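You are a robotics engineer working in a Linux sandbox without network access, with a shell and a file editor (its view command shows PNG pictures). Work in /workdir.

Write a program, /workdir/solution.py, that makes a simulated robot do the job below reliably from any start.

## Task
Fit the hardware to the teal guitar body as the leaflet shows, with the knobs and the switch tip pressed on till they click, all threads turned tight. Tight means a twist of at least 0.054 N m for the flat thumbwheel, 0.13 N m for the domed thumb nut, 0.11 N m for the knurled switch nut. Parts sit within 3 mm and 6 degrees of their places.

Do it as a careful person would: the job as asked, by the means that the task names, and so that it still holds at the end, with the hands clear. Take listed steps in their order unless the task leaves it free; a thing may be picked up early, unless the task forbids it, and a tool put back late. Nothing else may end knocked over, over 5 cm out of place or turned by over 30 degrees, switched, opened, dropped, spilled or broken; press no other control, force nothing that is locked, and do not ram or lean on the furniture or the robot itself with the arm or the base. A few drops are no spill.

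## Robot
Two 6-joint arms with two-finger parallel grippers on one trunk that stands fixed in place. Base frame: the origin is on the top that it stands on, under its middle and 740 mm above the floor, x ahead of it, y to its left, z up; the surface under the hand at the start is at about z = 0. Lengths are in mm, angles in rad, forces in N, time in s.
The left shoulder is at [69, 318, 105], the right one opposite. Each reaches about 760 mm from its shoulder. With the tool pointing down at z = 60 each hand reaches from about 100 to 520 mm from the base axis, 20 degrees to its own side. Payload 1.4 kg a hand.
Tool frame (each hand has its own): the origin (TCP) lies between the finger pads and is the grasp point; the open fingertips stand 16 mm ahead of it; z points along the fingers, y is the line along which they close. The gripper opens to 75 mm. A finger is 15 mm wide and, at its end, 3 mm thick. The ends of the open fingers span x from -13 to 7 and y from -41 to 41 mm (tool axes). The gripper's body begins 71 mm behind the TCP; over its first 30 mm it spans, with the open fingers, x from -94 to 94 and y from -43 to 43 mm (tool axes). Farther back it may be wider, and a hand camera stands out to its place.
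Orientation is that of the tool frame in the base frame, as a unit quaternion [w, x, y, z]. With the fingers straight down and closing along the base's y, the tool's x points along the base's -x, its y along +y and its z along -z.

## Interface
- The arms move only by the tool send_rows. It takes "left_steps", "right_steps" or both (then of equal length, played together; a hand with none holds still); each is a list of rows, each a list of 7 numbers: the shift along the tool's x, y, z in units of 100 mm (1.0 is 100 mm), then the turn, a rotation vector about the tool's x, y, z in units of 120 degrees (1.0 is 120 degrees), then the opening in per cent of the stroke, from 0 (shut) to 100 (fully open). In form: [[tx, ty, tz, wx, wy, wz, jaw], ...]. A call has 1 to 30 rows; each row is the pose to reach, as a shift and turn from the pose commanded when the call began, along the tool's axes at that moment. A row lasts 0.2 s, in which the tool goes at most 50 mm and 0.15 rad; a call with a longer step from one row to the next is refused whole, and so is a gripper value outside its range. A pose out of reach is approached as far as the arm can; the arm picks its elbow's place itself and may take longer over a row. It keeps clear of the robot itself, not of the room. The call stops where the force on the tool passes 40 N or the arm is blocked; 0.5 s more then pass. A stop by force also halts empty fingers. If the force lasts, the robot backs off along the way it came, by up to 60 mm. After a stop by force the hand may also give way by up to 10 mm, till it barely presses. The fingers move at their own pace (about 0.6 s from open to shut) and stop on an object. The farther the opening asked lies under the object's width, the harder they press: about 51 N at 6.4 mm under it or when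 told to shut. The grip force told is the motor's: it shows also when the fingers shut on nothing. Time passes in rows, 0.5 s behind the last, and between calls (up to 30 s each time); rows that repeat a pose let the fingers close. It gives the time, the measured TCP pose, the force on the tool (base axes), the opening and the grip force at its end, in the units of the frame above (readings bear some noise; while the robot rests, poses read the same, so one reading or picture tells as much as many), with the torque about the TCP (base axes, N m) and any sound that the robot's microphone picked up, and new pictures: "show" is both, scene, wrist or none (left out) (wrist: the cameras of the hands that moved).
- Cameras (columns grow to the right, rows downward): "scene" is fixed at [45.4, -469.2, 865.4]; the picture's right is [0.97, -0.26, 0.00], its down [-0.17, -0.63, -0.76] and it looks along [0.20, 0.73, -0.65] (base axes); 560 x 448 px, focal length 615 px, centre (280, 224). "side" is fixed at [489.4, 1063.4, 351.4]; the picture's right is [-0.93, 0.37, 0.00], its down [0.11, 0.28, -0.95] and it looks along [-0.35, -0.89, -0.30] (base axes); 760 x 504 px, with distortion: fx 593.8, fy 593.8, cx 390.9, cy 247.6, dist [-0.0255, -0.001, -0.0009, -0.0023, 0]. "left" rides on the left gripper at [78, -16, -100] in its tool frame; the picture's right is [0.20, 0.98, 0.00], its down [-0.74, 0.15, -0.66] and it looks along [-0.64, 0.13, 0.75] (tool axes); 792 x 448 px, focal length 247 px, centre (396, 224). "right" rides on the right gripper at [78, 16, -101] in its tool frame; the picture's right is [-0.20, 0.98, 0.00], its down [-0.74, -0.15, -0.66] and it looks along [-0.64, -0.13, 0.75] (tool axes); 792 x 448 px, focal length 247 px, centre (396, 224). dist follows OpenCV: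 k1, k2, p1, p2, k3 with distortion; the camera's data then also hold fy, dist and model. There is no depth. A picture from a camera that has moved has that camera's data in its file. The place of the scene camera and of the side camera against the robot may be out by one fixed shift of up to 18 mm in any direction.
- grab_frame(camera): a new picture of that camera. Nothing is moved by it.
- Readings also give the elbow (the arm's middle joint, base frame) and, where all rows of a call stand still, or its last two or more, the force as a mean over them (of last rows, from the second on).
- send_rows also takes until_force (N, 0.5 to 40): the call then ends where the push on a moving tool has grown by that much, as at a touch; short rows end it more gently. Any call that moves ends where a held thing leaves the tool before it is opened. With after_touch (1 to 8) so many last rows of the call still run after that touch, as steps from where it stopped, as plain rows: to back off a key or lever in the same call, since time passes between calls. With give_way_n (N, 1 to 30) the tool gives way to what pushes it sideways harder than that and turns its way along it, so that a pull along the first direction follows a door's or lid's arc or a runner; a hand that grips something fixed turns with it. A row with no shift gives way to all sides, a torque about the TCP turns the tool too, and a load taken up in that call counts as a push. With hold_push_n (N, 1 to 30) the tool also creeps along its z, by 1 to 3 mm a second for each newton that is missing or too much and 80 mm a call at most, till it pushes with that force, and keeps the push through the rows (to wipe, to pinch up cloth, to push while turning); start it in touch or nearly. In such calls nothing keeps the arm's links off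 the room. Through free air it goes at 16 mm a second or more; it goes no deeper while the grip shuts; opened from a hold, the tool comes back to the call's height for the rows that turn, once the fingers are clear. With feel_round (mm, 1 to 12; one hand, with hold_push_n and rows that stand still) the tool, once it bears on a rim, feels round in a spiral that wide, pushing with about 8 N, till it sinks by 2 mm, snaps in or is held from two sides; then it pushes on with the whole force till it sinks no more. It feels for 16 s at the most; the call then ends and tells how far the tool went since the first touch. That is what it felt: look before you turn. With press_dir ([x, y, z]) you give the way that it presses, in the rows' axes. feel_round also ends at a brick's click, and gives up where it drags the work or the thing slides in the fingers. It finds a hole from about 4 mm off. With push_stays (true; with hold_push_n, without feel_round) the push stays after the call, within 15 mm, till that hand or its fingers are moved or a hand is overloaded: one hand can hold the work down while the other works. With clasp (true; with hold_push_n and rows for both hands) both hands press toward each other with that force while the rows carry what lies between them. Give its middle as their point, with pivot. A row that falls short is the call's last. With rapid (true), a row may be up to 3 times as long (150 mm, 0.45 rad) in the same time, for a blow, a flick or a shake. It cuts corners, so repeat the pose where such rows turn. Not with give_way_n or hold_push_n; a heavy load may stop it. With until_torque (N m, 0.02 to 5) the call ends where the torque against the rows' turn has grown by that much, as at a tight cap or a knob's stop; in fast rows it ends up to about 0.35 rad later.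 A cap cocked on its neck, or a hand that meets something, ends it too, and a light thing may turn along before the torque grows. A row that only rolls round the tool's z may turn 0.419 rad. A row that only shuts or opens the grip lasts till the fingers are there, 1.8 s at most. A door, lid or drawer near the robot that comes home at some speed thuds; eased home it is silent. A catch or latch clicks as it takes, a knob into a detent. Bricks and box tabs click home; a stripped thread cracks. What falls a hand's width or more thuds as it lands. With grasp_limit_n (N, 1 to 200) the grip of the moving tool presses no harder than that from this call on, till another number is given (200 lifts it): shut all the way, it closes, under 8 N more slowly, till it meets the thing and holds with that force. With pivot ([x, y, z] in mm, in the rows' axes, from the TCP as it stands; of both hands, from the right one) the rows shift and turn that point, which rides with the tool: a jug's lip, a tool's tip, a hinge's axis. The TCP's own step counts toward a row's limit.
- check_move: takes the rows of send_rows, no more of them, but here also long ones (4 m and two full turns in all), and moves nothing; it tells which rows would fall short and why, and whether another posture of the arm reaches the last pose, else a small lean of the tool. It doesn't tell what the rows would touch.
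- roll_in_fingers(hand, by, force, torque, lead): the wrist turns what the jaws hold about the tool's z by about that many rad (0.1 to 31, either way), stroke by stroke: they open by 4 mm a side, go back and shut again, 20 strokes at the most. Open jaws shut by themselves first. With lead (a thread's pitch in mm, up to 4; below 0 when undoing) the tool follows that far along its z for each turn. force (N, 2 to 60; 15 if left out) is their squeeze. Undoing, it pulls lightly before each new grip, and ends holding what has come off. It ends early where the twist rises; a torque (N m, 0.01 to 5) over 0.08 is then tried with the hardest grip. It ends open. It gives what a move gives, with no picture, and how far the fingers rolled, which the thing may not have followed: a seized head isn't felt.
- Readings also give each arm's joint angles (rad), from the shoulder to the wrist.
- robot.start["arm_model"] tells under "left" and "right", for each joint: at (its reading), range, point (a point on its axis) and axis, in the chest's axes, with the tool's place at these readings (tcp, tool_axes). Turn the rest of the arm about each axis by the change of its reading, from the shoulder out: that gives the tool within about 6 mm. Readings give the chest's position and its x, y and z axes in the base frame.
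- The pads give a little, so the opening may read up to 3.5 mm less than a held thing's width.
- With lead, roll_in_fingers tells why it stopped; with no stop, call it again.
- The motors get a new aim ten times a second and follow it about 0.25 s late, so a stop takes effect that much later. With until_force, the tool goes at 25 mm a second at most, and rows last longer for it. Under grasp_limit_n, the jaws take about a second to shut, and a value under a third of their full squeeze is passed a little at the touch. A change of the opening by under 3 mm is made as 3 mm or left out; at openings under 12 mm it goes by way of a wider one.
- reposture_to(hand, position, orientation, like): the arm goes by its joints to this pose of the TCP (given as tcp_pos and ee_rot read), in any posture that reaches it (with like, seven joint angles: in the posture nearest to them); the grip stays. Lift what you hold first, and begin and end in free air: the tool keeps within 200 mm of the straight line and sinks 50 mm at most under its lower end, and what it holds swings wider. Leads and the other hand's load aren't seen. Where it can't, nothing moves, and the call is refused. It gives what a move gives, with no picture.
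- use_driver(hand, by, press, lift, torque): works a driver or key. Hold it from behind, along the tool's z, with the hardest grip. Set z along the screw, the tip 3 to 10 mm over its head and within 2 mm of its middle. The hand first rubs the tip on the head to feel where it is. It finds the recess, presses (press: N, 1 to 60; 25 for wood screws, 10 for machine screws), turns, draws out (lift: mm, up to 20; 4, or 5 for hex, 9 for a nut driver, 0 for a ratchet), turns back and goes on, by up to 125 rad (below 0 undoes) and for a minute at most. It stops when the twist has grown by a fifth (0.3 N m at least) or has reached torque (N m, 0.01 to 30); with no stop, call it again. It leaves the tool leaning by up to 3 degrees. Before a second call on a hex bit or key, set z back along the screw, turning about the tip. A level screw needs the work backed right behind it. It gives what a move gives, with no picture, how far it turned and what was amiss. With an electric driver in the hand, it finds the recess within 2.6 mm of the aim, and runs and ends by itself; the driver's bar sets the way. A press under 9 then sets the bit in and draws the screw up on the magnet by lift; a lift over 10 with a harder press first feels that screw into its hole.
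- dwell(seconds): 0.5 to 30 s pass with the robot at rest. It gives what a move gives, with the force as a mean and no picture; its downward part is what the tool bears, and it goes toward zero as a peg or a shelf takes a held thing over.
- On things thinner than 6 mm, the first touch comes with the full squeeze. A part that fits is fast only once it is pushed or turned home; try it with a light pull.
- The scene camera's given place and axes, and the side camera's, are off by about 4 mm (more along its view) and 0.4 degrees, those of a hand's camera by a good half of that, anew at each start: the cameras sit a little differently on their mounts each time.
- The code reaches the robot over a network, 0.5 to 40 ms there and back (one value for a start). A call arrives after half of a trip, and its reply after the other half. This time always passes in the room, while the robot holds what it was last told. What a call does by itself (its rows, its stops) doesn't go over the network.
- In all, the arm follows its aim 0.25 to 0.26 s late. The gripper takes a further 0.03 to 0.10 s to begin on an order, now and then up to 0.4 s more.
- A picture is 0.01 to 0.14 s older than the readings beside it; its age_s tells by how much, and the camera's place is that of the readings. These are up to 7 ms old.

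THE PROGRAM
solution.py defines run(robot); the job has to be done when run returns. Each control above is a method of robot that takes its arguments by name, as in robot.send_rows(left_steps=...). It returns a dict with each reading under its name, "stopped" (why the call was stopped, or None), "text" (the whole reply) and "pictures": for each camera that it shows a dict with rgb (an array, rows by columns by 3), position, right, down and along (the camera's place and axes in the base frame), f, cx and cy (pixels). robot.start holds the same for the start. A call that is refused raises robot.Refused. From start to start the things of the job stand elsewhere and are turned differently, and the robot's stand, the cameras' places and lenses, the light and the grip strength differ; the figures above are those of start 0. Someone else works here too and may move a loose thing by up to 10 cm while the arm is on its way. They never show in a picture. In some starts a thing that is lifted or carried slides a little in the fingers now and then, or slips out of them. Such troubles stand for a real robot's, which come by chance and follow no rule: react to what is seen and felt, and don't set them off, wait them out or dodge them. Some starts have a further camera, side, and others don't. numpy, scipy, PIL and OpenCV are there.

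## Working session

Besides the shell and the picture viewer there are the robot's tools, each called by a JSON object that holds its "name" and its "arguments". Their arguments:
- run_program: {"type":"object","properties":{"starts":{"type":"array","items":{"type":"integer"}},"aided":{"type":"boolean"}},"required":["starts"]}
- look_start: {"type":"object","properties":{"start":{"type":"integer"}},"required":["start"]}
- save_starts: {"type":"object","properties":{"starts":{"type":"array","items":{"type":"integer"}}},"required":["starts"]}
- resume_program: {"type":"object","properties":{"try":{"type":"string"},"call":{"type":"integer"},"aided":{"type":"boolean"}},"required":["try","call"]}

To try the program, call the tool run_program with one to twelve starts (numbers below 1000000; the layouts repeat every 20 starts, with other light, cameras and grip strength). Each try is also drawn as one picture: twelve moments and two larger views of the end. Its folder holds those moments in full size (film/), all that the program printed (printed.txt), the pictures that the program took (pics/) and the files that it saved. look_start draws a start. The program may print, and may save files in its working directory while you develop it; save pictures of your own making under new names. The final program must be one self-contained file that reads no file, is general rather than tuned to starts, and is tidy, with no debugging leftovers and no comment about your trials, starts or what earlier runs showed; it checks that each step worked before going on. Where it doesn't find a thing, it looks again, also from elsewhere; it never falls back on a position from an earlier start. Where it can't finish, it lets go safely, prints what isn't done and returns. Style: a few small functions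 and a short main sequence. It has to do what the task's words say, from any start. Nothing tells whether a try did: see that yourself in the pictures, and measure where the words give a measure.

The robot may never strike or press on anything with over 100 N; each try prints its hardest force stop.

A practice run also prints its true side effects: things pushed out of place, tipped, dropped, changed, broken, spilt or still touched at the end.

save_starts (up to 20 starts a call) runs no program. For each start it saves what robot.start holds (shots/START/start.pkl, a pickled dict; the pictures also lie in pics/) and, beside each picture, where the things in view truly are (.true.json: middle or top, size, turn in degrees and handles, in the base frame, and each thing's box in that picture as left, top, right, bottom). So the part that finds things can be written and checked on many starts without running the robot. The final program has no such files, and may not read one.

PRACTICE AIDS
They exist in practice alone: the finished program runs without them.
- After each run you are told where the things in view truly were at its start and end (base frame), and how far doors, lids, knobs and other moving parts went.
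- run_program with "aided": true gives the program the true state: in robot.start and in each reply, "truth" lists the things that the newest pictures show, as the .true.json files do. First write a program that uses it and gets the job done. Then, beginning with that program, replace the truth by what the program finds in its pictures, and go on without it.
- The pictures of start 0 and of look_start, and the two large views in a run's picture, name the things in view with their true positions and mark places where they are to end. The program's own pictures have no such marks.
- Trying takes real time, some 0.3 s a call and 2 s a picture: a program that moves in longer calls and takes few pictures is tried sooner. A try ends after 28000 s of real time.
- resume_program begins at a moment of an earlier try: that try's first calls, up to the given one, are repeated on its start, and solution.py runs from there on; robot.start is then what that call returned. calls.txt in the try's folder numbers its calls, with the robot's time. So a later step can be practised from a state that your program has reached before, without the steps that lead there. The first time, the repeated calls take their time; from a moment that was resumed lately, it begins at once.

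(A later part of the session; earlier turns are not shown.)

View /workdir/view/a.jpg

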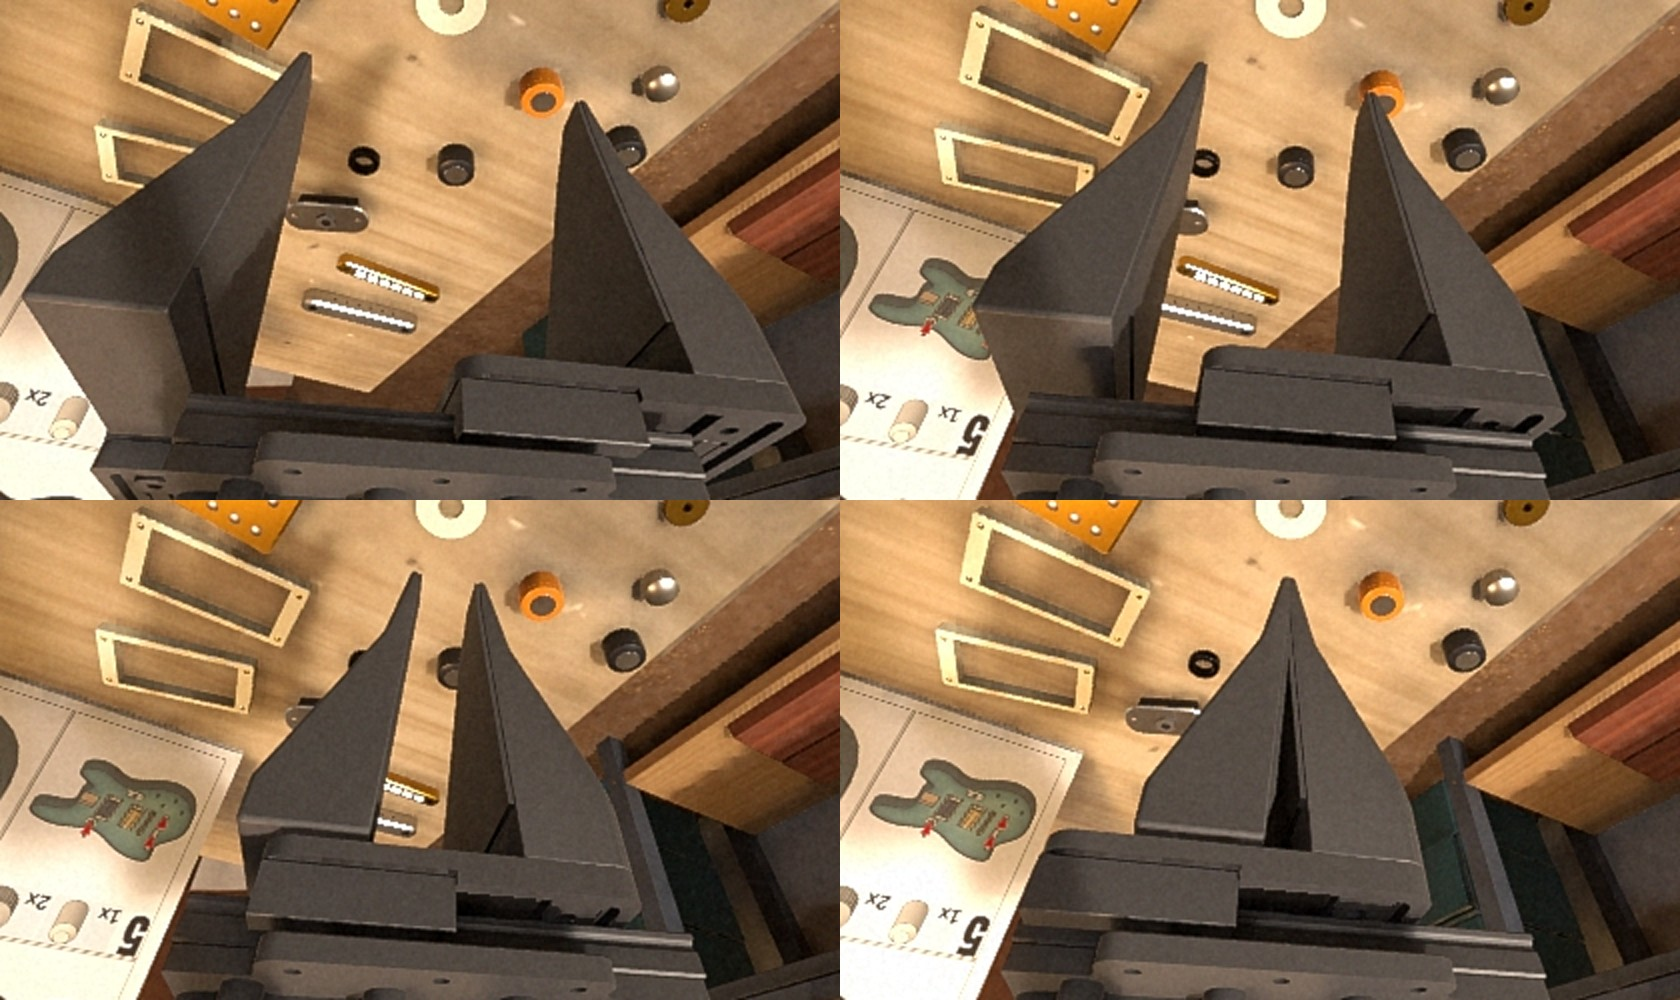

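```bash
cd /workdir && ls -la . dev runs | head -100
```

```text
.:
total 40
drwxr-xr-x  8 agent agent 4096 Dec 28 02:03 .
drwxr-xr-x 22 root  root  4096 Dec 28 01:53 ..
drwxr-xr-x  2 agent agent 4096 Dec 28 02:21 dev
drwxr-xr-x  2 agent agent 4096 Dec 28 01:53 pics
drwxr-xr-x 11 agent agent 4096 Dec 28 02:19 runs
drwxr-xr-x 22 agent agent 4096 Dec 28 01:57 shots
-rw-r--r--  1 agent agent 2194 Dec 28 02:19 solution.py
drwxr-xr-x  3 agent agent 4096 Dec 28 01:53 start0
drwxr-xr-x  2 agent agent 4096 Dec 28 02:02 view

dev:
total 66988
drwxr-xr-x 2 agent agent     4096 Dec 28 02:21 .
drwxr-xr-x 8 agent agent     4096 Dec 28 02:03 ..
-rw-r--r-- 1 agent agent     1384 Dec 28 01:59 base0.py
-rw-r--r-- 1 agent agent     4726 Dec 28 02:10 body0.pkl
-rw-r--r-- 1 agent agent     5585 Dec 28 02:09 body0.py
-rw-r--r-- 1 agent agent     2744 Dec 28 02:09 eng.py
-rw-r--r-- 1 agent agent 68162162 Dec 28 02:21 fing.pkl
-rw-r--r-- 1 agent agent     1672 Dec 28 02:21 finger.py
-rw-r--r-- 1 agent agent      550 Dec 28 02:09 fingermask.py
-rw-r--r-- 1 agent agent      698 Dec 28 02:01 geo.py
-rw-r--r-- 1 agent agent     1898 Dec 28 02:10 kcal.py
-rw-r--r-- 1 agent agent     2266 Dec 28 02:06 kin.py
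-rw-r--r-- 1 agent agent   354944 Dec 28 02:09 mask0.npy
-rw-r--r-- 1 agent agent     1121 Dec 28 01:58 mont.py
-rw-r--r-- 1 agent agent      337 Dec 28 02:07 rect.py
-rw-r--r-- 1 agent agent      542 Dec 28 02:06 sheet.py
-rw-r--r-- 1 agent agent     1611 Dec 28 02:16 steps.py
-rw-r--r-- 1 agent agent      487 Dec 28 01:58 tr.py

runs:
total 44
drwxr-xr-x 11 agent agent 4096 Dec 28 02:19 .
drwxr-xr-x  8 agent agent 4096 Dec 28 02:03 ..
drwxr-xr-x  3 agent agent 4096 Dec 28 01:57 002_start1
drwxr-xr-x  4 agent agent 4096 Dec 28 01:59 003_start0
drwxr-xr-x  4 agent agent 4096 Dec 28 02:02 004_start0
drwxr-xr-x  4 agent agent 4096 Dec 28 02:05 005_start0
drwxr-xr-x  4 agent agent 4096 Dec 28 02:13 006_start0
drwxr-xr-x  4 agent agent 4096 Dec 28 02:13 006_start20
drwxr-xr-x  4 agent agent 4096 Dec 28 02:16 007_start40
drwxr-xr-x  4 agent agent 4096 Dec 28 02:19 008_start20
drwxr-xr-x  4 agent agent 4096 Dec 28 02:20 009_start0
```

```bash
cd /workdir/dev && cat base0.py && echo ------- && cat kin.py && echo ------ && cat eng.py && echo ------- && cat body0.py
```

```text
import numpy as np, cv2, pickle, time, os
from scipy.spatial.transform import Rotation as Rot

def quat_R(q): return Rot.from_quat([q[1],q[2],q[3],q[0]]).as_matrix()
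DOWN=np.diag([-1.,1,-1])
def Rz(a): return Rot.from_euler('z',a,degrees=True).as_matrix()
def Ry(a): return Rot.from_euler('y',a,degrees=True).as_matrix()
def Rx(a): return Rot.from_euler('x',a,degrees=True).as_matrix()
LOG=[]
class Arm:
    def __init__(s,robot,hand):
        s.robot=robot; s.hand=hand; s.r=robot.start; s.jaw=100
    @property
    def p(s): return np.array(s.r[s.hand+'_tcp_pos'],float)
    @property
    def R(s): return quat_R(s.r[s.hand+'_ee_rot'])
    @property
    def F(s): return np.array(s.r[s.hand+'_contact_force'],float)
    def send(s,rows,**k):
        s.r=s.robot.send_rows(**{s.hand+'_steps':[[float(x) for x in r] for r in rows]},**k)
        return s.r
    def go(s,p,R,jaw=None,step=40,**k):
        if jaw is not None: s.jaw=jaw
        d=s.R.T@(np.array(p,float)-s.p); w=Rot.from_matrix(s.R.T@R).as_rotvec()
        n=int(max(1,np.ceil(np.linalg.norm(d)/step),np.ceil(np.linalg.norm(w)/0.13)))
        rows=[[*(d*i/n/100),*(w*i/n/np.radians(120)),s.jaw] for i in range(1,n+1)]
        return s.send(rows,**k)
    def snap(s,tag,cam=None):
        r=s.robot.grab_frame(camera=cam or s.hand)
        LOG.append((tag,r)); return r
def dump(): pickle.dump(LOG,open('log.pkl','wb'))
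-------
import numpy as np, pickle
from scipy.spatial.transform import Rotation as Rot
class Kin:
    def __init__(s,start,hand):
        m=start['arm_model'][hand]; c=np.array(start['chest position'])
        s.ids=[0,1,3,4,5,6]
        s.at=np.array(m['at'])[s.ids]; s.pt=np.array(m['point'])[s.ids]+c; s.ax=np.array(m['axis'])[s.ids]; s.ax/=np.linalg.norm(s.ax,axis=1)[:,None]
        s.rng=np.array(m['range'])[s.ids]
        s.p0=np.array(m['tcp'])+c; s.R0=Rot.from_matrix(np.array(m['tool_axes']).T).as_matrix()
    def fk(s,q,jac=False):
        R=np.eye(3);t=np.zeros(3);A=[];P=[]
        for k in range(6):
            A.append(R@s.ax[k]);P.append(R@s.pt[k]+t)
            Rk=Rot.from_rotvec(s.ax[k]*(q[k]-s.at[k])).as_matrix()
            t=t+R@(s.pt[k]-Rk@s.pt[k]);R=R@Rk
        p=R@s.p0+t
        if jac:
            A=np.array(A);return p,R@s.R0,np.vstack([np.cross(A,p-np.array(P)).T,A.T])
        return p,R@s.R0
    def ik(s,p,R,q):
        q=np.array(q,float)
        for i in range(60):
            p1,R1,J=s.fk(q,True);e=np.r_[p-p1,200*Rot.from_matrix(R@R1.T).as_rotvec()];J[3:]*=200
            d=np.linalg.solve(J.T@J+10*np.eye(6),J.T@e);q+=d/max(1,np.abs(d).max()/0.3)
            if np.abs(d).max()<1e-5:break
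        return q,np.linalg.norm(e)
if __name__=='__main__':
    st=pickle.load(open('../shots/0/start.pkl','rb'))
    K=Kin(st,'left')
    L=pickle.load(open('../runs/005_start0/log.pkl','rb'))
    E=[]
    for tag,r,pic in L:
        p,R=K.fk(np.array(r['left_joint angles'])[K.ids]); q=r['left_ee_rot'];Rr=Rot.from_quat([*q[1:],q[0]]).as_matrix()
        E.append(np.r_[p-r['left_tcp_pos'],Rot.from_matrix(R@Rr.T).as_rotvec(degrees=True),Rr.T@(pic['position']-r['left_tcp_pos']),Rr.T@pic['along']])
    np.set_printoptions(precision=3,suppress=True);print(np.mean(E,0),np.std(E,0))
    for z in [15,30,45,60,70,80,90,100,120,140,160,180]:
      for tl in [0,10,20,30]:
        ok=[]
        q=np.array([0,.45,1.3,1.4,1.57,0])
        for r in range(60,700,4):
            q,e=K.ik(np.array([60+r,300,z]),Rot.from_euler('y',-tl,degrees=True).as_matrix()@np.diag([-1.,1,-1]),q)
            if e<.1 and (q>K.rng[:,0]).all() and (q<K.rng[:,1]).all(): ok.append(r)
        print(z,tl,(min(ok),max(ok)) if ok else None,end=' | ')
      print()
------
import numpy as np, cv2
from scipy.spatial.transform import Rotation as Rot
def pose(R=np.eye(3),p=(0,0,0)):
    T=np.eye(4);T[:3,:3]=R;T[:3,3]=p;return T
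def twist(x): return pose(Rot.from_rotvec(x[3:]).as_matrix(),x[:3])
def untwist(T): return np.r_[T[:3,3],Rot.from_matrix(T[:3,:3]).as_rotvec()]
def app(T,P): return np.asarray(P)@T[:3,:3].T+T[:3,3]
inv=np.linalg.inv
def campose(pic): return pose(Rot.from_matrix(np.c_[pic['right'],pic['down'],pic['along']]).as_matrix(),pic['position'])
F,CX,CY=247.4,395.5,223.5
def project(Q): return Q[...,:2]/np.maximum(Q[...,2:],1)*F+[CX,CY]
def circle(r,z,x=0,y=0,n=36):
    a=np.arange(n)*2*np.pi/n; return np.c_[x+r*np.cos(a),y+r*np.sin(a),np.full(n,z)]
def rrect(a,b,z,r=0,x=0,y=0):
    if r==0: return np.array([[x+s*a/2,y+t*b/2,z] for s,t in [(1,1),(-1,1),(-1,-1),(1,-1)]])
    out=[]
    for k,(s,t) in enumerate([(1,1),(-1,1),(-1,-1),(1,-1)]):
        an=(k+np.linspace(0,1,7))*np.pi/2
        out.append(np.c_[x+s*(a/2-r)+r*np.cos(an),y+t*(b/2-r)+r*np.sin(an),np.full(7,z)])
    return np.vstack(out)
def turned(prof,x=0,y=0): return np.vstack([circle(r,z,x,y) for r,z in prof])
def hull_samples(P,T,step=3.):
    """returns i,j,t, uv, n"""
    uv=project(app(T,P)); h=cv2.convexHull(uv.astype(np.float32),returnPoints=False).ravel()
    i,j=h,np.roll(h,-1); e=uv[j]-uv[i]; L=np.hypot(*e.T); c=np.r_[0,np.cumsum(L)]
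    s=np.arange(step/2,min(c[-1],6000),step); k=np.searchsorted(c,s)-1; t=(s-c[k])/L[k]
    n=np.c_[e[k,1],-e[k,0]]/L[k,None]
    return i[k],j[k],t,n,uv[h]
def profiles(img,uv,n,r,side=1.0):
    o=np.arange(-r,r+.01,.5); t=np.c_[-n[:,1],n[:,0]]; acc=0
    for s in (-side,0,side):
        g=((uv+s*t)[:,None]+o[None,:,None]*n[:,None]).astype(np.float32)
        acc=acc+cv2.remap(img,g[...,0],g[...,1],cv2.INTER_LINEAR,borderMode=cv2.BORDER_REPLICATE)
    return o,acc/3
def teal(c): return (c[...,1]-c[...,0])/(c[...,1]+c[...,0]+20)
def edges(img,uv,n,r,gate=None):
    o,p=profiles(img,uv,n,r+3)
    g=np.linalg.norm(p[:,2:]-p[:,:-2],axis=2)[:,4:-4]; o=o[5:-5]
    ins,out=p[:,1:-9],p[:,9:-1]
    s=g/(20+(ins+out).mean(2)/2)**.5
    if gate=='teal': s=s*np.clip((teal(out)-teal(ins))/.15,0,1)*np.clip((teal(out)+.05)/.1,0,1)*np.clip((.12-teal(ins))/.1,0,1)
    pk=(g[:,1:-1]>=g[:,2:])&(g[:,1:-1]>g[:,:-2])
    sc=s[:,1:-1]*pk*np.exp(-.5*(o[1:-1]/r)**2*2)
    k=sc.argmax(1)+1;a=np.arange(len(k));l,m,rr=g[a,k-1],g[a,k],g[a,k+1]
    d=o[k]+.25*(l-rr)/np.minimum(l-2*m+rr,-1e-6)
    return d,sc[a,k-1]
def jac(Q,n):
    """d(n.uv)/dQ"""
    z=Q[:,2:]; return F*np.c_[n/z,-(n*Q[:,:2]).sum(1,keepdims=True)/z**2]
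def draw(im,P,T,col=(0,0,255),s=1):
    uv=(project(app(T,P))+.5)*s-.5; h=cv2.convexHull((uv*16).astype(np.int32)); cv2.polylines(im,[h],True,col,1,cv2.LINE_AA,4)
-------
from eng import *
import pickle
from scipy import ndimage
PAR=dict(cw=39.4,cl=71.4,ny=-76,jx=-78,jy=-32,jw=19.4,jl=41.4,pk0=-113,pk1=-155,pkw=44,
 by=46,bx=37,br=2,bh=22.7,cr=5.1,ch=2,ty=88,tx=41,tr=2.9,th=21.6,
 p0x=-82,p0y=122,p1x=-80,p1y=58,p2x=-116,p2y=84,p3x=-110,p3y=26,pr=3,ph=12,sx=72,sy=-90,sr=5.8,sh=11.5,lr=1.7,lh=26.5)
def solids(p):
    S=[('cav',rrect(p['cl'],p['cw'],0)),('cav',rrect(p['cl'],p['cw'],0,y=p['ny'])),('cav',rrect(p['jw'],p['jl'],0,x=p['jx'],y=p['jy'])),
       ('pocket',rrect(p['pkw'],p['pk0']-p['pk1'],0,y=(p['pk0']+p['pk1'])/2))]
    for s in (1,-1):
        r=p['br'];S.append(('post',turned([(r,p['ch']),(r,p['bh']-1),(r-.8,p['bh'])],s*p['bx'],p['by'])))
        S.append(('collar',turned([(p['cr'],0),(p['cr'],p['ch'])],s*p['bx'],p['by'])))
        r=p['tr'];S.append(('stud',turned([(r,0),(r,p['th']-1),(r-.8,p['th'])],s*p['tx'],p['ty'])))
    for k in range(4):
        r=p['pr'];S.append(('pot',turned([(r,2),(r,p['ph']-1),(r-.8,p['ph'])],p[f'p{k}x'],p[f'p{k}y'])))
    S.append(('sw',turned([(p['sr'],0),(p['sr'],p['sh']-1),(p['sr']-.8,p['sh'])],p['sx'],p['sy'])))
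    S.append(('lever',turned([(p['lr'],p['sh']),(p['lr'],p['lh']-1),(p['lr']-.7,p['lh'])],p['sx'],p['sy'])))
    return S
def measure(img,mask,S,T,r,kinds=None):
    H=[hull_samples(P,T,2.5) if app(T,P)[:,2].min()>20 else None for k,P in S]
    dep=[np.linalg.norm(app(T,P.mean(0))) for k,P in S]
    out=[]
    for a,((kind,P),h) in enumerate(zip(S,H)):
        if h is None or (kinds and kind not in kinds): continue
        i,j,t,n,poly=h; X=P[i]*(1-t[:,None])+P[j]*t[:,None]; uv=project(app(T,X))
        ok=(uv>4).all(1)&(uv<[787,443]).all(1)
        if not ok.any(): continue
        m=mask.copy()
        for b,hh in enumerate(H):
            if b!=a and hh is not None and S[b][0] not in('cav','pocket'):
                pl=np.round(hh[4]).astype(np.int32);cv2.fillConvexPoly(m,pl,1);cv2.polylines(m,[pl],True,1,4)
        ok[ok]=m[uv[ok,1].astype(int),uv[ok,0].astype(int)]==0
        if kind=='pocket': ok&=X[:,1]>-145
        if kind=='pot': ok&=X[:,2]>6
        if not ok.any(): continue
        d,s=edges(img,uv[ok],n[ok],r,None if kind in('sw','lever') else 'teal'); g=s>.6
        out.append(dict(a=np.full(g.sum(),a),i=i[ok][g],j=j[ok][g],t=t[ok][g],X=X[ok][g],n=n[ok][g],c=((uv[ok]*n[ok]).sum(1)+d)[g]))
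    return {k:np.concatenate([o[k] for o in out]) for k in out[0]} if out else None
def solve(M,T,sig,T0,prior):
    for it in range(4):
        Q=app(T,M['X']);e=M['c']-(project(Q)*M['n']).sum(1);g=jac(Q,M['n'])
        J=np.c_[g,np.cross(Q,g)];w=1/(1+(e/sig)**2)/sig**2
        x0=untwist(T@inv(T0))
        dx=np.linalg.solve(J.T@(J*w[:,None])+np.diag(prior**-2.),J.T@(w*e)-x0*prior**-2.);T=twist(dx)@T
    return T,e
def coarse(img,mask,S,T):
    X,Y=np.meshgrid(np.arange(-180,180.),np.arange(-240,200.),indexing='ij');Q=app(T,np.stack([X,Y,0*X],-1));uv=project(Q).astype(np.float32)
    t=np.clip(teal(img)/.1,-1,1)*(1-mask);o=cv2.remap(t.astype(np.float32),uv[...,0],uv[...,1],cv2.INTER_LINEAR)*(Q[...,2]>20)
    tp=np.zeros(X.shape,np.uint8)
    for k,P in S[:4]: cv2.fillConvexPoly(tp,(P[:,1::-1]+[240,180]).astype(np.int32),1)
    tp=(cv2.dilate(tp,np.ones((21,21)))-2.*tp).astype(np.float32)[45:-45,45:-45]
    sc=cv2.matchTemplate(o.astype(np.float32),tp,cv2.TM_CCORR);k=np.unravel_index(sc.argmax(),sc.shape)
    return T@pose(p=[k[0]-45,k[1]-45,0])
if __name__=='__main__':
    from sheet import *
    from scipy.optimize import least_squares
    L=pickle.load(open('../runs/005_start0/log.pkl','rb'))
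    mask=cv2.dilate(np.load('mask0.npy'),np.ones((9,9)))
    B=pose(p=[346.2,78.8,42]);idx=[5,6,7,8,10,11,12,13,14,15,16,17,18,19,20,21,22,23,24,25,26,27,28]
    Ts={};I={}
    S=solids(PAR)
    for k in idx:
        img=I[k]=cv2.GaussianBlur(L[k][2]['rgb'].astype(np.float32),(0,0),.6)
        T0=T=coarse(img,mask,S,inv(campose(L[k][2]))@B)
        for r in [10,8,6,4,3,3,2]:
            M=measure(img,mask,S,T,r,['cav','pocket'] if r>4 else None);T,e=solve(M,T,r/4,T0,np.array([10,10,10,.05,.05,.05]))
        Ts[k]=T
    names=[n for n in PAR if n not in('pk1',)]
    for rnd in range(4):
        S=solids(PAR);Ms={k:measure(I[k],mask,S,Ts[k],3 if rnd<2 else 2) for k in idx}
        off=np.r_[0,np.cumsum([len(P) for _,P in S])]
        def f(x):
            p=dict(PAR,**dict(zip(names,x)));P=np.vstack([P for _,P in solids(p)]);out=[]
            for m,k in enumerate(idx):
                M=Ms[k];X=P[off[M['a']]+M['i']]*(1-M['t'][:,None])+P[off[M['a']]+M['j']]*M['t'][:,None]
                T=twist(x[len(names)+6*m:][:6]*[1,1,1,.01,.01,.01])@Ts[k]
                out.append(M['c']-(project(app(T,X))*M['n']).sum(1))
            return np.concatenate(out+[[(p['tx']-41)*10]*100])
        x0=np.r_[[PAR[n] for n in names],np.zeros(6*len(idx))]
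        R=least_squares(f,x0,loss='cauchy',f_scale=.4,max_nfev=8)
        PAR.update(zip(names,R.x))
        for m,k in enumerate(idx): Ts[k]=twist(R.x[len(names)+6*m:][:6]*[1,1,1,.01,.01,.01])@Ts[k]
        print(len(R.fun),np.median(abs(R.fun)),{n:round(float(v),2) for n,v in PAR.items()})
    pickle.dump((PAR,Ts),open('body0.pkl','wb'))
    ims=[]
    for k in [12,15,25,26]:
        im=cv2.resize(np.ascontiguousarray(L[k][2]['rgb'][:,:,::-1]),None,fx=2,fy=2,interpolation=cv2.INTER_CUBIC)
        for _,P in solids(PAR): draw(im,P,Ts[k],s=2)
        ims.append(im[:560,300:1150])
    sheet(ims,2,'../view/a.jpg')
    np.set_printoptions(precision=2,suppress=True)
    for k in idx:
        D=campose(L[k][2])@Ts[k]; print(k,D[:3,3],Rot.from_matrix(D[:3,:3]).as_rotvec(degrees=True))
```

```bash
cd /workdir/dev && cat kcal.py && echo ------- && cat finger.py && echo ------ && cat sheet.py rect.py geo.py && cat ../solution.py | tail -25 && python3 -c "
import pickle,json
st=pickle.load(open('../shots/0/start.pkl','rb'))
print(st.keys()); print(st['arm_model']); print(st['text'][:1500])
import glob; print(glob.glob('../shots/0/*'),glob.glob('../shots/0/pics/*'))
"
```

```text
from eng import *
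from kin import Kin
import pickle
from scipy.optimize import least_squares
np.set_printoptions(precision=2,suppress=True,linewidth=150)
def frames(K,q):
    R=np.eye(3);t=np.zeros(3);A=[];P=[]
    for k in range(6):
        A.append(R@K.ax[k]);P.append(R@K.pt[k]+t)
        Rk=Rot.from_rotvec(K.ax[k]*(q[k]-K.at[k])).as_matrix()
        t=t+R@(K.pt[k]-Rk@K.pt[k]);R=R@Rk
    return np.array(A),np.array(P),pose(R@K.R0,R@K.p0+t)
def grav(K,q):
    A,P,T=frames(K,q)
    com=[P[0],(P[1]+P[2])/2,(P[2]+P[3])/2,(P[3]+P[4])/2,P[5],app(T,[5,0,-90])];m=[0,1.47,.98,.47,.4,.8]
    return np.array([sum(m[j]*A[k]@np.cross(com[j]-P[k],[0,0,-9.81e-3]) for j in range(k,6)) for k in range(6)])
if __name__=='__main__':
    st=pickle.load(open('../shots/0/start.pkl','rb'));K=Kin(st,'left')
    L=pickle.load(open('../runs/005_start0/log.pkl','rb'));PAR,Ts=pickle.load(open('body0.pkl','rb'))
    idx=[k for k in Ts if k not in(21,22)]
    D=[]
    for k in idx:
        r=L[k][1];q=np.array(r['left_joint angles'])[K.ids];e=r['left_ee_rot'];Tr=pose(Rot.from_quat([*e[1:],e[0]]).as_matrix(),r['left_tcp_pos'])
        D.append((q,grav(K,q),campose(L[k][2]),Ts[k],frames(K,q)[2]))
    X0=inv(D[0][4])@D[0][2]
    for useg in (0,1):
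        def f(x):
            out=[]
            for q,g,C,T,Tr in D:
                Tt=frames(K,q+np.radians(x[:6]+useg*x[16:22]*g))[2]
                Cc=Tt@inv(Tr)@C@twist(x[6:12]*[1,1,1,.01745,.01745,.01745])
                B=pose(Rot.from_euler('z',x[15],degrees=True).as_matrix(),x[12:15]+[346,62,44])
                out.append(untwist(inv(B)@Cc@T)*[1,1,1,573,573,573]/[1,1,1,3,3,3])
            return np.r_[np.ravel(out),x[:6]/2*.3,x[6:9]/2*.3,x[9:12]/.25*.3,x[16:22]/.5*.3]
        R=least_squares(f,np.zeros(22));print(R.x);e=R.fun[:6*len(D)].reshape(-1,6)*[1,1,1,.3,.3,.3];print('rms',e.std(0))
    print(e);print(np.array([d[1] for d in D])[::4])
-------
from eng import *
from sheet import *
import pickle
from scipy.optimize import least_squares
np.set_printoptions(precision=2,suppress=True,linewidth=150)
def rd(r,h):
    e=r[h+'_ee_rot'];return pose(Rot.from_quat([*e[1:],e[0]]).as_matrix(),r[h+'_tcp_pos'])
D=[]
for s in range(20):
    st=pickle.load(open(f'../shots/{s}/start.pkl','rb'))
    for h in('left','right'): D.append(((s,h),h,st[h+'_finger_gap'],st['pictures'][h],inv(rd(st,h))@campose(st['pictures'][h])))
for s in (0,20):
    for tag,r,p in pickle.load(open(f'../runs/006_start{s}/log.pkl','rb')):
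        if tag[0] in('jawL','jawR'):
            h='left' if tag[0]=='jawL' else 'right';D.append(((s,h),h,r[h+'_finger_gap'],p[h],inv(rd(r,h))@campose(p[h])))
NOM={}
for h in('left','right'):
    A=np.array([d[4] for d in D if d[1]==h]);print(h,A[:20,:3,3].mean(0),A[:20,:3,3].std(0),A[20:26,:3,3].mean(0),A[26:,:3,3].mean(0));print(A[:20,:3,3].T)
    NOM[h]=pose(Rot.from_matrix(A[:,:3,:3].mean(0)).as_matrix(),A[:20,:3,3].mean(0));print(NOM[h].round(4).tolist(),Rot.from_matrix(A[:20,:3,:3]@NOM[h][:3,:3].T).as_rotvec(degrees=True).std(0))
X=NOM['left']
def tri(obs):
    A=np.zeros((3,3));b=np.zeros(3)
    for u,v,dy in obs:
        d=X[:3,:3]@[(u-CX)/F,(v-CY)/F,1];d/=np.linalg.norm(d);M=np.eye(3)-np.outer(d,d);A+=M;b+=M@(X[:3,3]-[0,dy,0])
    return np.linalg.solve(A,b)
print(tri([(180,298,-37.5),(319,316,0)]),tri([(324,176,-37.5),(391,188,0)]),tri([(460,200,37.5),(394,188,0)]))
ims=[cv2.resize(np.ascontiguousarray(d[3]['rgb'][150:400,170:590,::-1]),None,fx=2,fy=2,interpolation=cv2.INTER_CUBIC) for d in D[40:46:2]+D[45:46]]
sheet(ims,2,'../view/a.jpg')
pickle.dump((D,NOM),open('fing.pkl','wb'))
------
import cv2,numpy as np
def sheet(ims,n,path,labels=None):
    ims=[i.copy() for i in ims]
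    if labels is not None:
        for i,l in zip(ims,labels): cv2.putText(i,str(l),(4,16),0,0.55,(0,0,0),3);cv2.putText(i,str(l),(4,16),0,0.55,(0,255,255),1)
    H=max(i.shape[0] for i in ims); W=max(i.shape[1] for i in ims)
    ims=[cv2.copyMakeBorder(i,0,H-i.shape[0],0,W-i.shape[1],0) for i in ims]
    while len(ims)%n: ims.append(np.zeros_like(ims[0]))
    cv2.imwrite(path,np.vstack([np.hstack(ims[i:i+n]) for i in range(0,len(ims),n)]),[1,90])
import numpy as np,cv2,pickle
from geo import *
def ortho(pic,z,x0,x1,y0,y1,s=1.0):
    X,Y=np.meshgrid(np.arange(x1,x0,-1/s),np.arange(y1,y0,-1/s),indexing='ij')
    uv=proj(pic,np.stack([X,Y,np.full_like(X,z)],-1)).astype(np.float32)
    return cv2.remap(np.ascontiguousarray(pic['rgb'][:,:,::-1]),uv[...,0],uv[...,1],cv2.INTER_CUBIC)
import json,numpy as np,cv2
def cam(path):
    c=json.load(open(path+'.json')); 
    for k in ['position','right','down','along']: c[k]=np.array(c[k])
    return c
def ray(c,u,v):
    d=c['along']+c['right']*(u-c['cx'])/c['f']+c['down']*(v-c['cy'])/c['f']; return d/np.linalg.norm(d)
def onz(c,u,v,z):
    d=ray(c,u,v); return c['position']+d*(z-c['position'][2])/d[2]
def tri(obs):
    A=np.zeros((3,3));b=np.zeros(3)
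    for c,u,v in obs:
        d=ray(c,u,v);M=np.eye(3)-np.outer(d,d);A+=M;b+=M@c['position']
    return np.linalg.solve(A,b)
def proj(c,P):
    q=np.asarray(P)-c['position']; z=q@c['along']
    return np.stack([c['cx']+c['f']*(q@c['right'])/z,c['cy']+c['f']*(q@c['down'])/z],-1)
        if jaw is not None: s.jaw=jaw
        d=s.R.T@(np.array(p,float)-s.p); w=Rot.from_matrix(s.R.T@R).as_rotvec()
        n=int(max(1,np.ceil(np.linalg.norm(d)/step),np.ceil(np.linalg.norm(w)/0.13)))
        rows=[[*(d*i/n/100),*(w*i/n/np.radians(120)),s.jaw] for i in range(1,n+1)]
        return s.send(rows,**k)
    def snap(s,tag,cam=None):
        r=s.robot.grab_frame(camera=cam or s.hand)
        LOG.append((tag,r)); return r
def dump(): pickle.dump(LOG,open('log.pkl','wb'))
def run(robot):
    L=Arm(robot,'left')
    L.go([300,350,130],DOWN,50)
    f=open('out.txt','w');first=True
    for az in (0,-60):
      for r in (70,85,100,120,140,160,180,200):
        line=f'{az} {r}: '
        for yaw in (-115,-100,-85,-70,-45,0,45,70,85,100,115):
            R=Rz(az+yaw)@DOWN;p=np.array([60,300,0])+Rz(az)@[r,0,0]
            pts=[np.array([60,300,0])+Rz(az)@[250,0,100],p+[0,0,100],p+[0,0,60],p+[0,0,18]]
            w=Rot.from_matrix(L.R.T@R).as_rotvec()/np.radians(120)
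            t=time.time();c=robot.check_move(left_steps=[[*map(float,L.R.T@(q-L.p)/100),*map(float,w),50] for q in pts])
            if first or (r==100 and yaw==0): print(time.time()-t,c,file=f)
            first=False
            import re
            print(az,r,yaw,c['text'][:300].replace('\n',' | '),file=f)
dict_keys(['stopped', 'text', 'time_s', 'left_tcp_pos', 'left_ee_rot', 'left_contact_force', 'left_wrist_torque', 'left_finger_gap', 'left_grasp_force', 'left_joint angles', 'left_elbow', 'right_tcp_pos', 'right_ee_rot', 'right_contact_force', 'right_wrist_torque', 'right_finger_gap', 'right_grasp_force', 'right_joint angles', 'right_elbow', 'chest position', 'chest axes', 'pictures', 'arm_model'])
{'left': {'at': [-1.08542, 0.37071, 0.0, 1.43082, 1.33204, 1.58057, -1.08315], 'range': [[-2.58309, 3.01942], [-1.53589, 2.05949], [0.0, 0.0], [0.03491, 3.05433], [-1.53589, 1.53589], [0.03491, 3.10669], [-2.05949, 2.05949]], 'point': [[60.0, 300.0, -40.9], [69.4, 317.7, 0.0], [69.4, 317.7, 0.0], [114.0, 402.3, 246.1], [231.6, 625.4, 248.5], [250.3, 660.9, 174.8], [231.7, 626.3, 139.2]], 'axis': [[0.0, 0.0, -1.0], [-0.8845, 0.4665, 0.0], [0.0, 0.0, 0.0], [-0.8845, 0.4665, 0.0], [-0.8845, 0.4665, 0.0], [0.4665, 0.8845, 0.008], [0.0049, -0.0116, 0.9999]], 'slides': [False, False, False, False, False, False, False], 'tcp': [187.1, 627.8, 8.4], 'tool_axes': [[-1.0, -0.0024, 0.0048], [-0.0024, 0.9999, 0.0117], [-0.0049, 0.0116, -0.9999]]}, 'right': {'at': [0.00593, 0.4585, 0.0, 1.28125, 1.42908, 1.56923, 0.00698], 'range': [[-2.58309, 3.01942], [-1.53589, 2.05949], [0.0, 0.0], [0.03491, 3.05433], [-1.53589, 1.53589], [0.03491, 3.10669], [-2.05949, 2.05949]], 'point': [[60.0, -300.0, -40.9], [80.0, -299.9, 0.0], [80.0, -299.9, 0.0], [196.8, -299.2, 236.8], [448.4, -297.7, 254.8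], [485.9, -297.5, 179.7], [445.5, -297.7, 145.5]], 'axis': [[0.0, 0.0, 1.0], [-0.0059, 1.0, 0.0], [0.0, 0.0, 0.0], [-0.0059, 1.0, 0.0], [-0.0059, 1.0, 0.0], [-0.9996, -0.0059, 0.027], [-0.0271, 0.0014, -0.9996]], 'slides': [False, False, False, False, False, False, False], 'tcp': [397.9, -297.4, 15.7], 'tool_axes': [[-0.9996, 0.0011, 0.0271], [0.0011, 1.0, 0.0013], [-0.0271, 0.0014, -0.9996]]}}
time_s: 0.0
left_tcp_pos: [187.1, 627.9, 113.3]
left_ee_rot: [-0.003, -0.001, 1.0, 0.006]
left_contact_force: [0.2, -0.5, 0.1]
left_wrist_torque: [0.01, -0.01, 0.01]
left_finger_gap: 74.9
left_grasp_force: 0.1
left_joint angles: [-1.086, 0.37, 0.0, 1.431, 1.332, 1.581, -1.084]
left_elbow: [114.1, 401.9, 350.9]
right_tcp_pos: [398.2, -297.4, 120.7]
right_ee_rot: [-0.014, 0.001, 1.0, 0.001]
right_contact_force: [0.3, -0.1, 0.6]
right_wrist_torque: [0.01, -0.02, 0.01]
right_finger_gap: 74.9
right_grasp_force: 0.1
right_joint angles: [0.005, 0.459, 0.0, 1.281, 1.429, 1.569, 0.007]
right_elbow: [197.0, -298.9, 342.2]
chest position: [0.1, 0.0, 105.0]
chest axes: [[1.0, 0.0, 0.0], [0.0, 1.0, 0.0], [0.0, 0.0, 1.0]]
['../shots/0/start.pkl', '../shots/0/pics'] ['../shots/0/pics/000_scene.png', '../shots/0/pics/000_left.json', '../shots/0/pics/000_left.png', '../shots/0/pics/000_side.true.json', '../shots/0/pics/000_scene.json', '../shots/0/pics/000_scene.true.json', '../shots/0/pics/000_right.true.json', '../shots/0/pics/000_right.png', '../shots/0/pics/000_left.true.json', '../shots/0/pics/000_side.json', '../shots/0/pics/000_right.json', '../shots/0/pics/000_side.png']
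```

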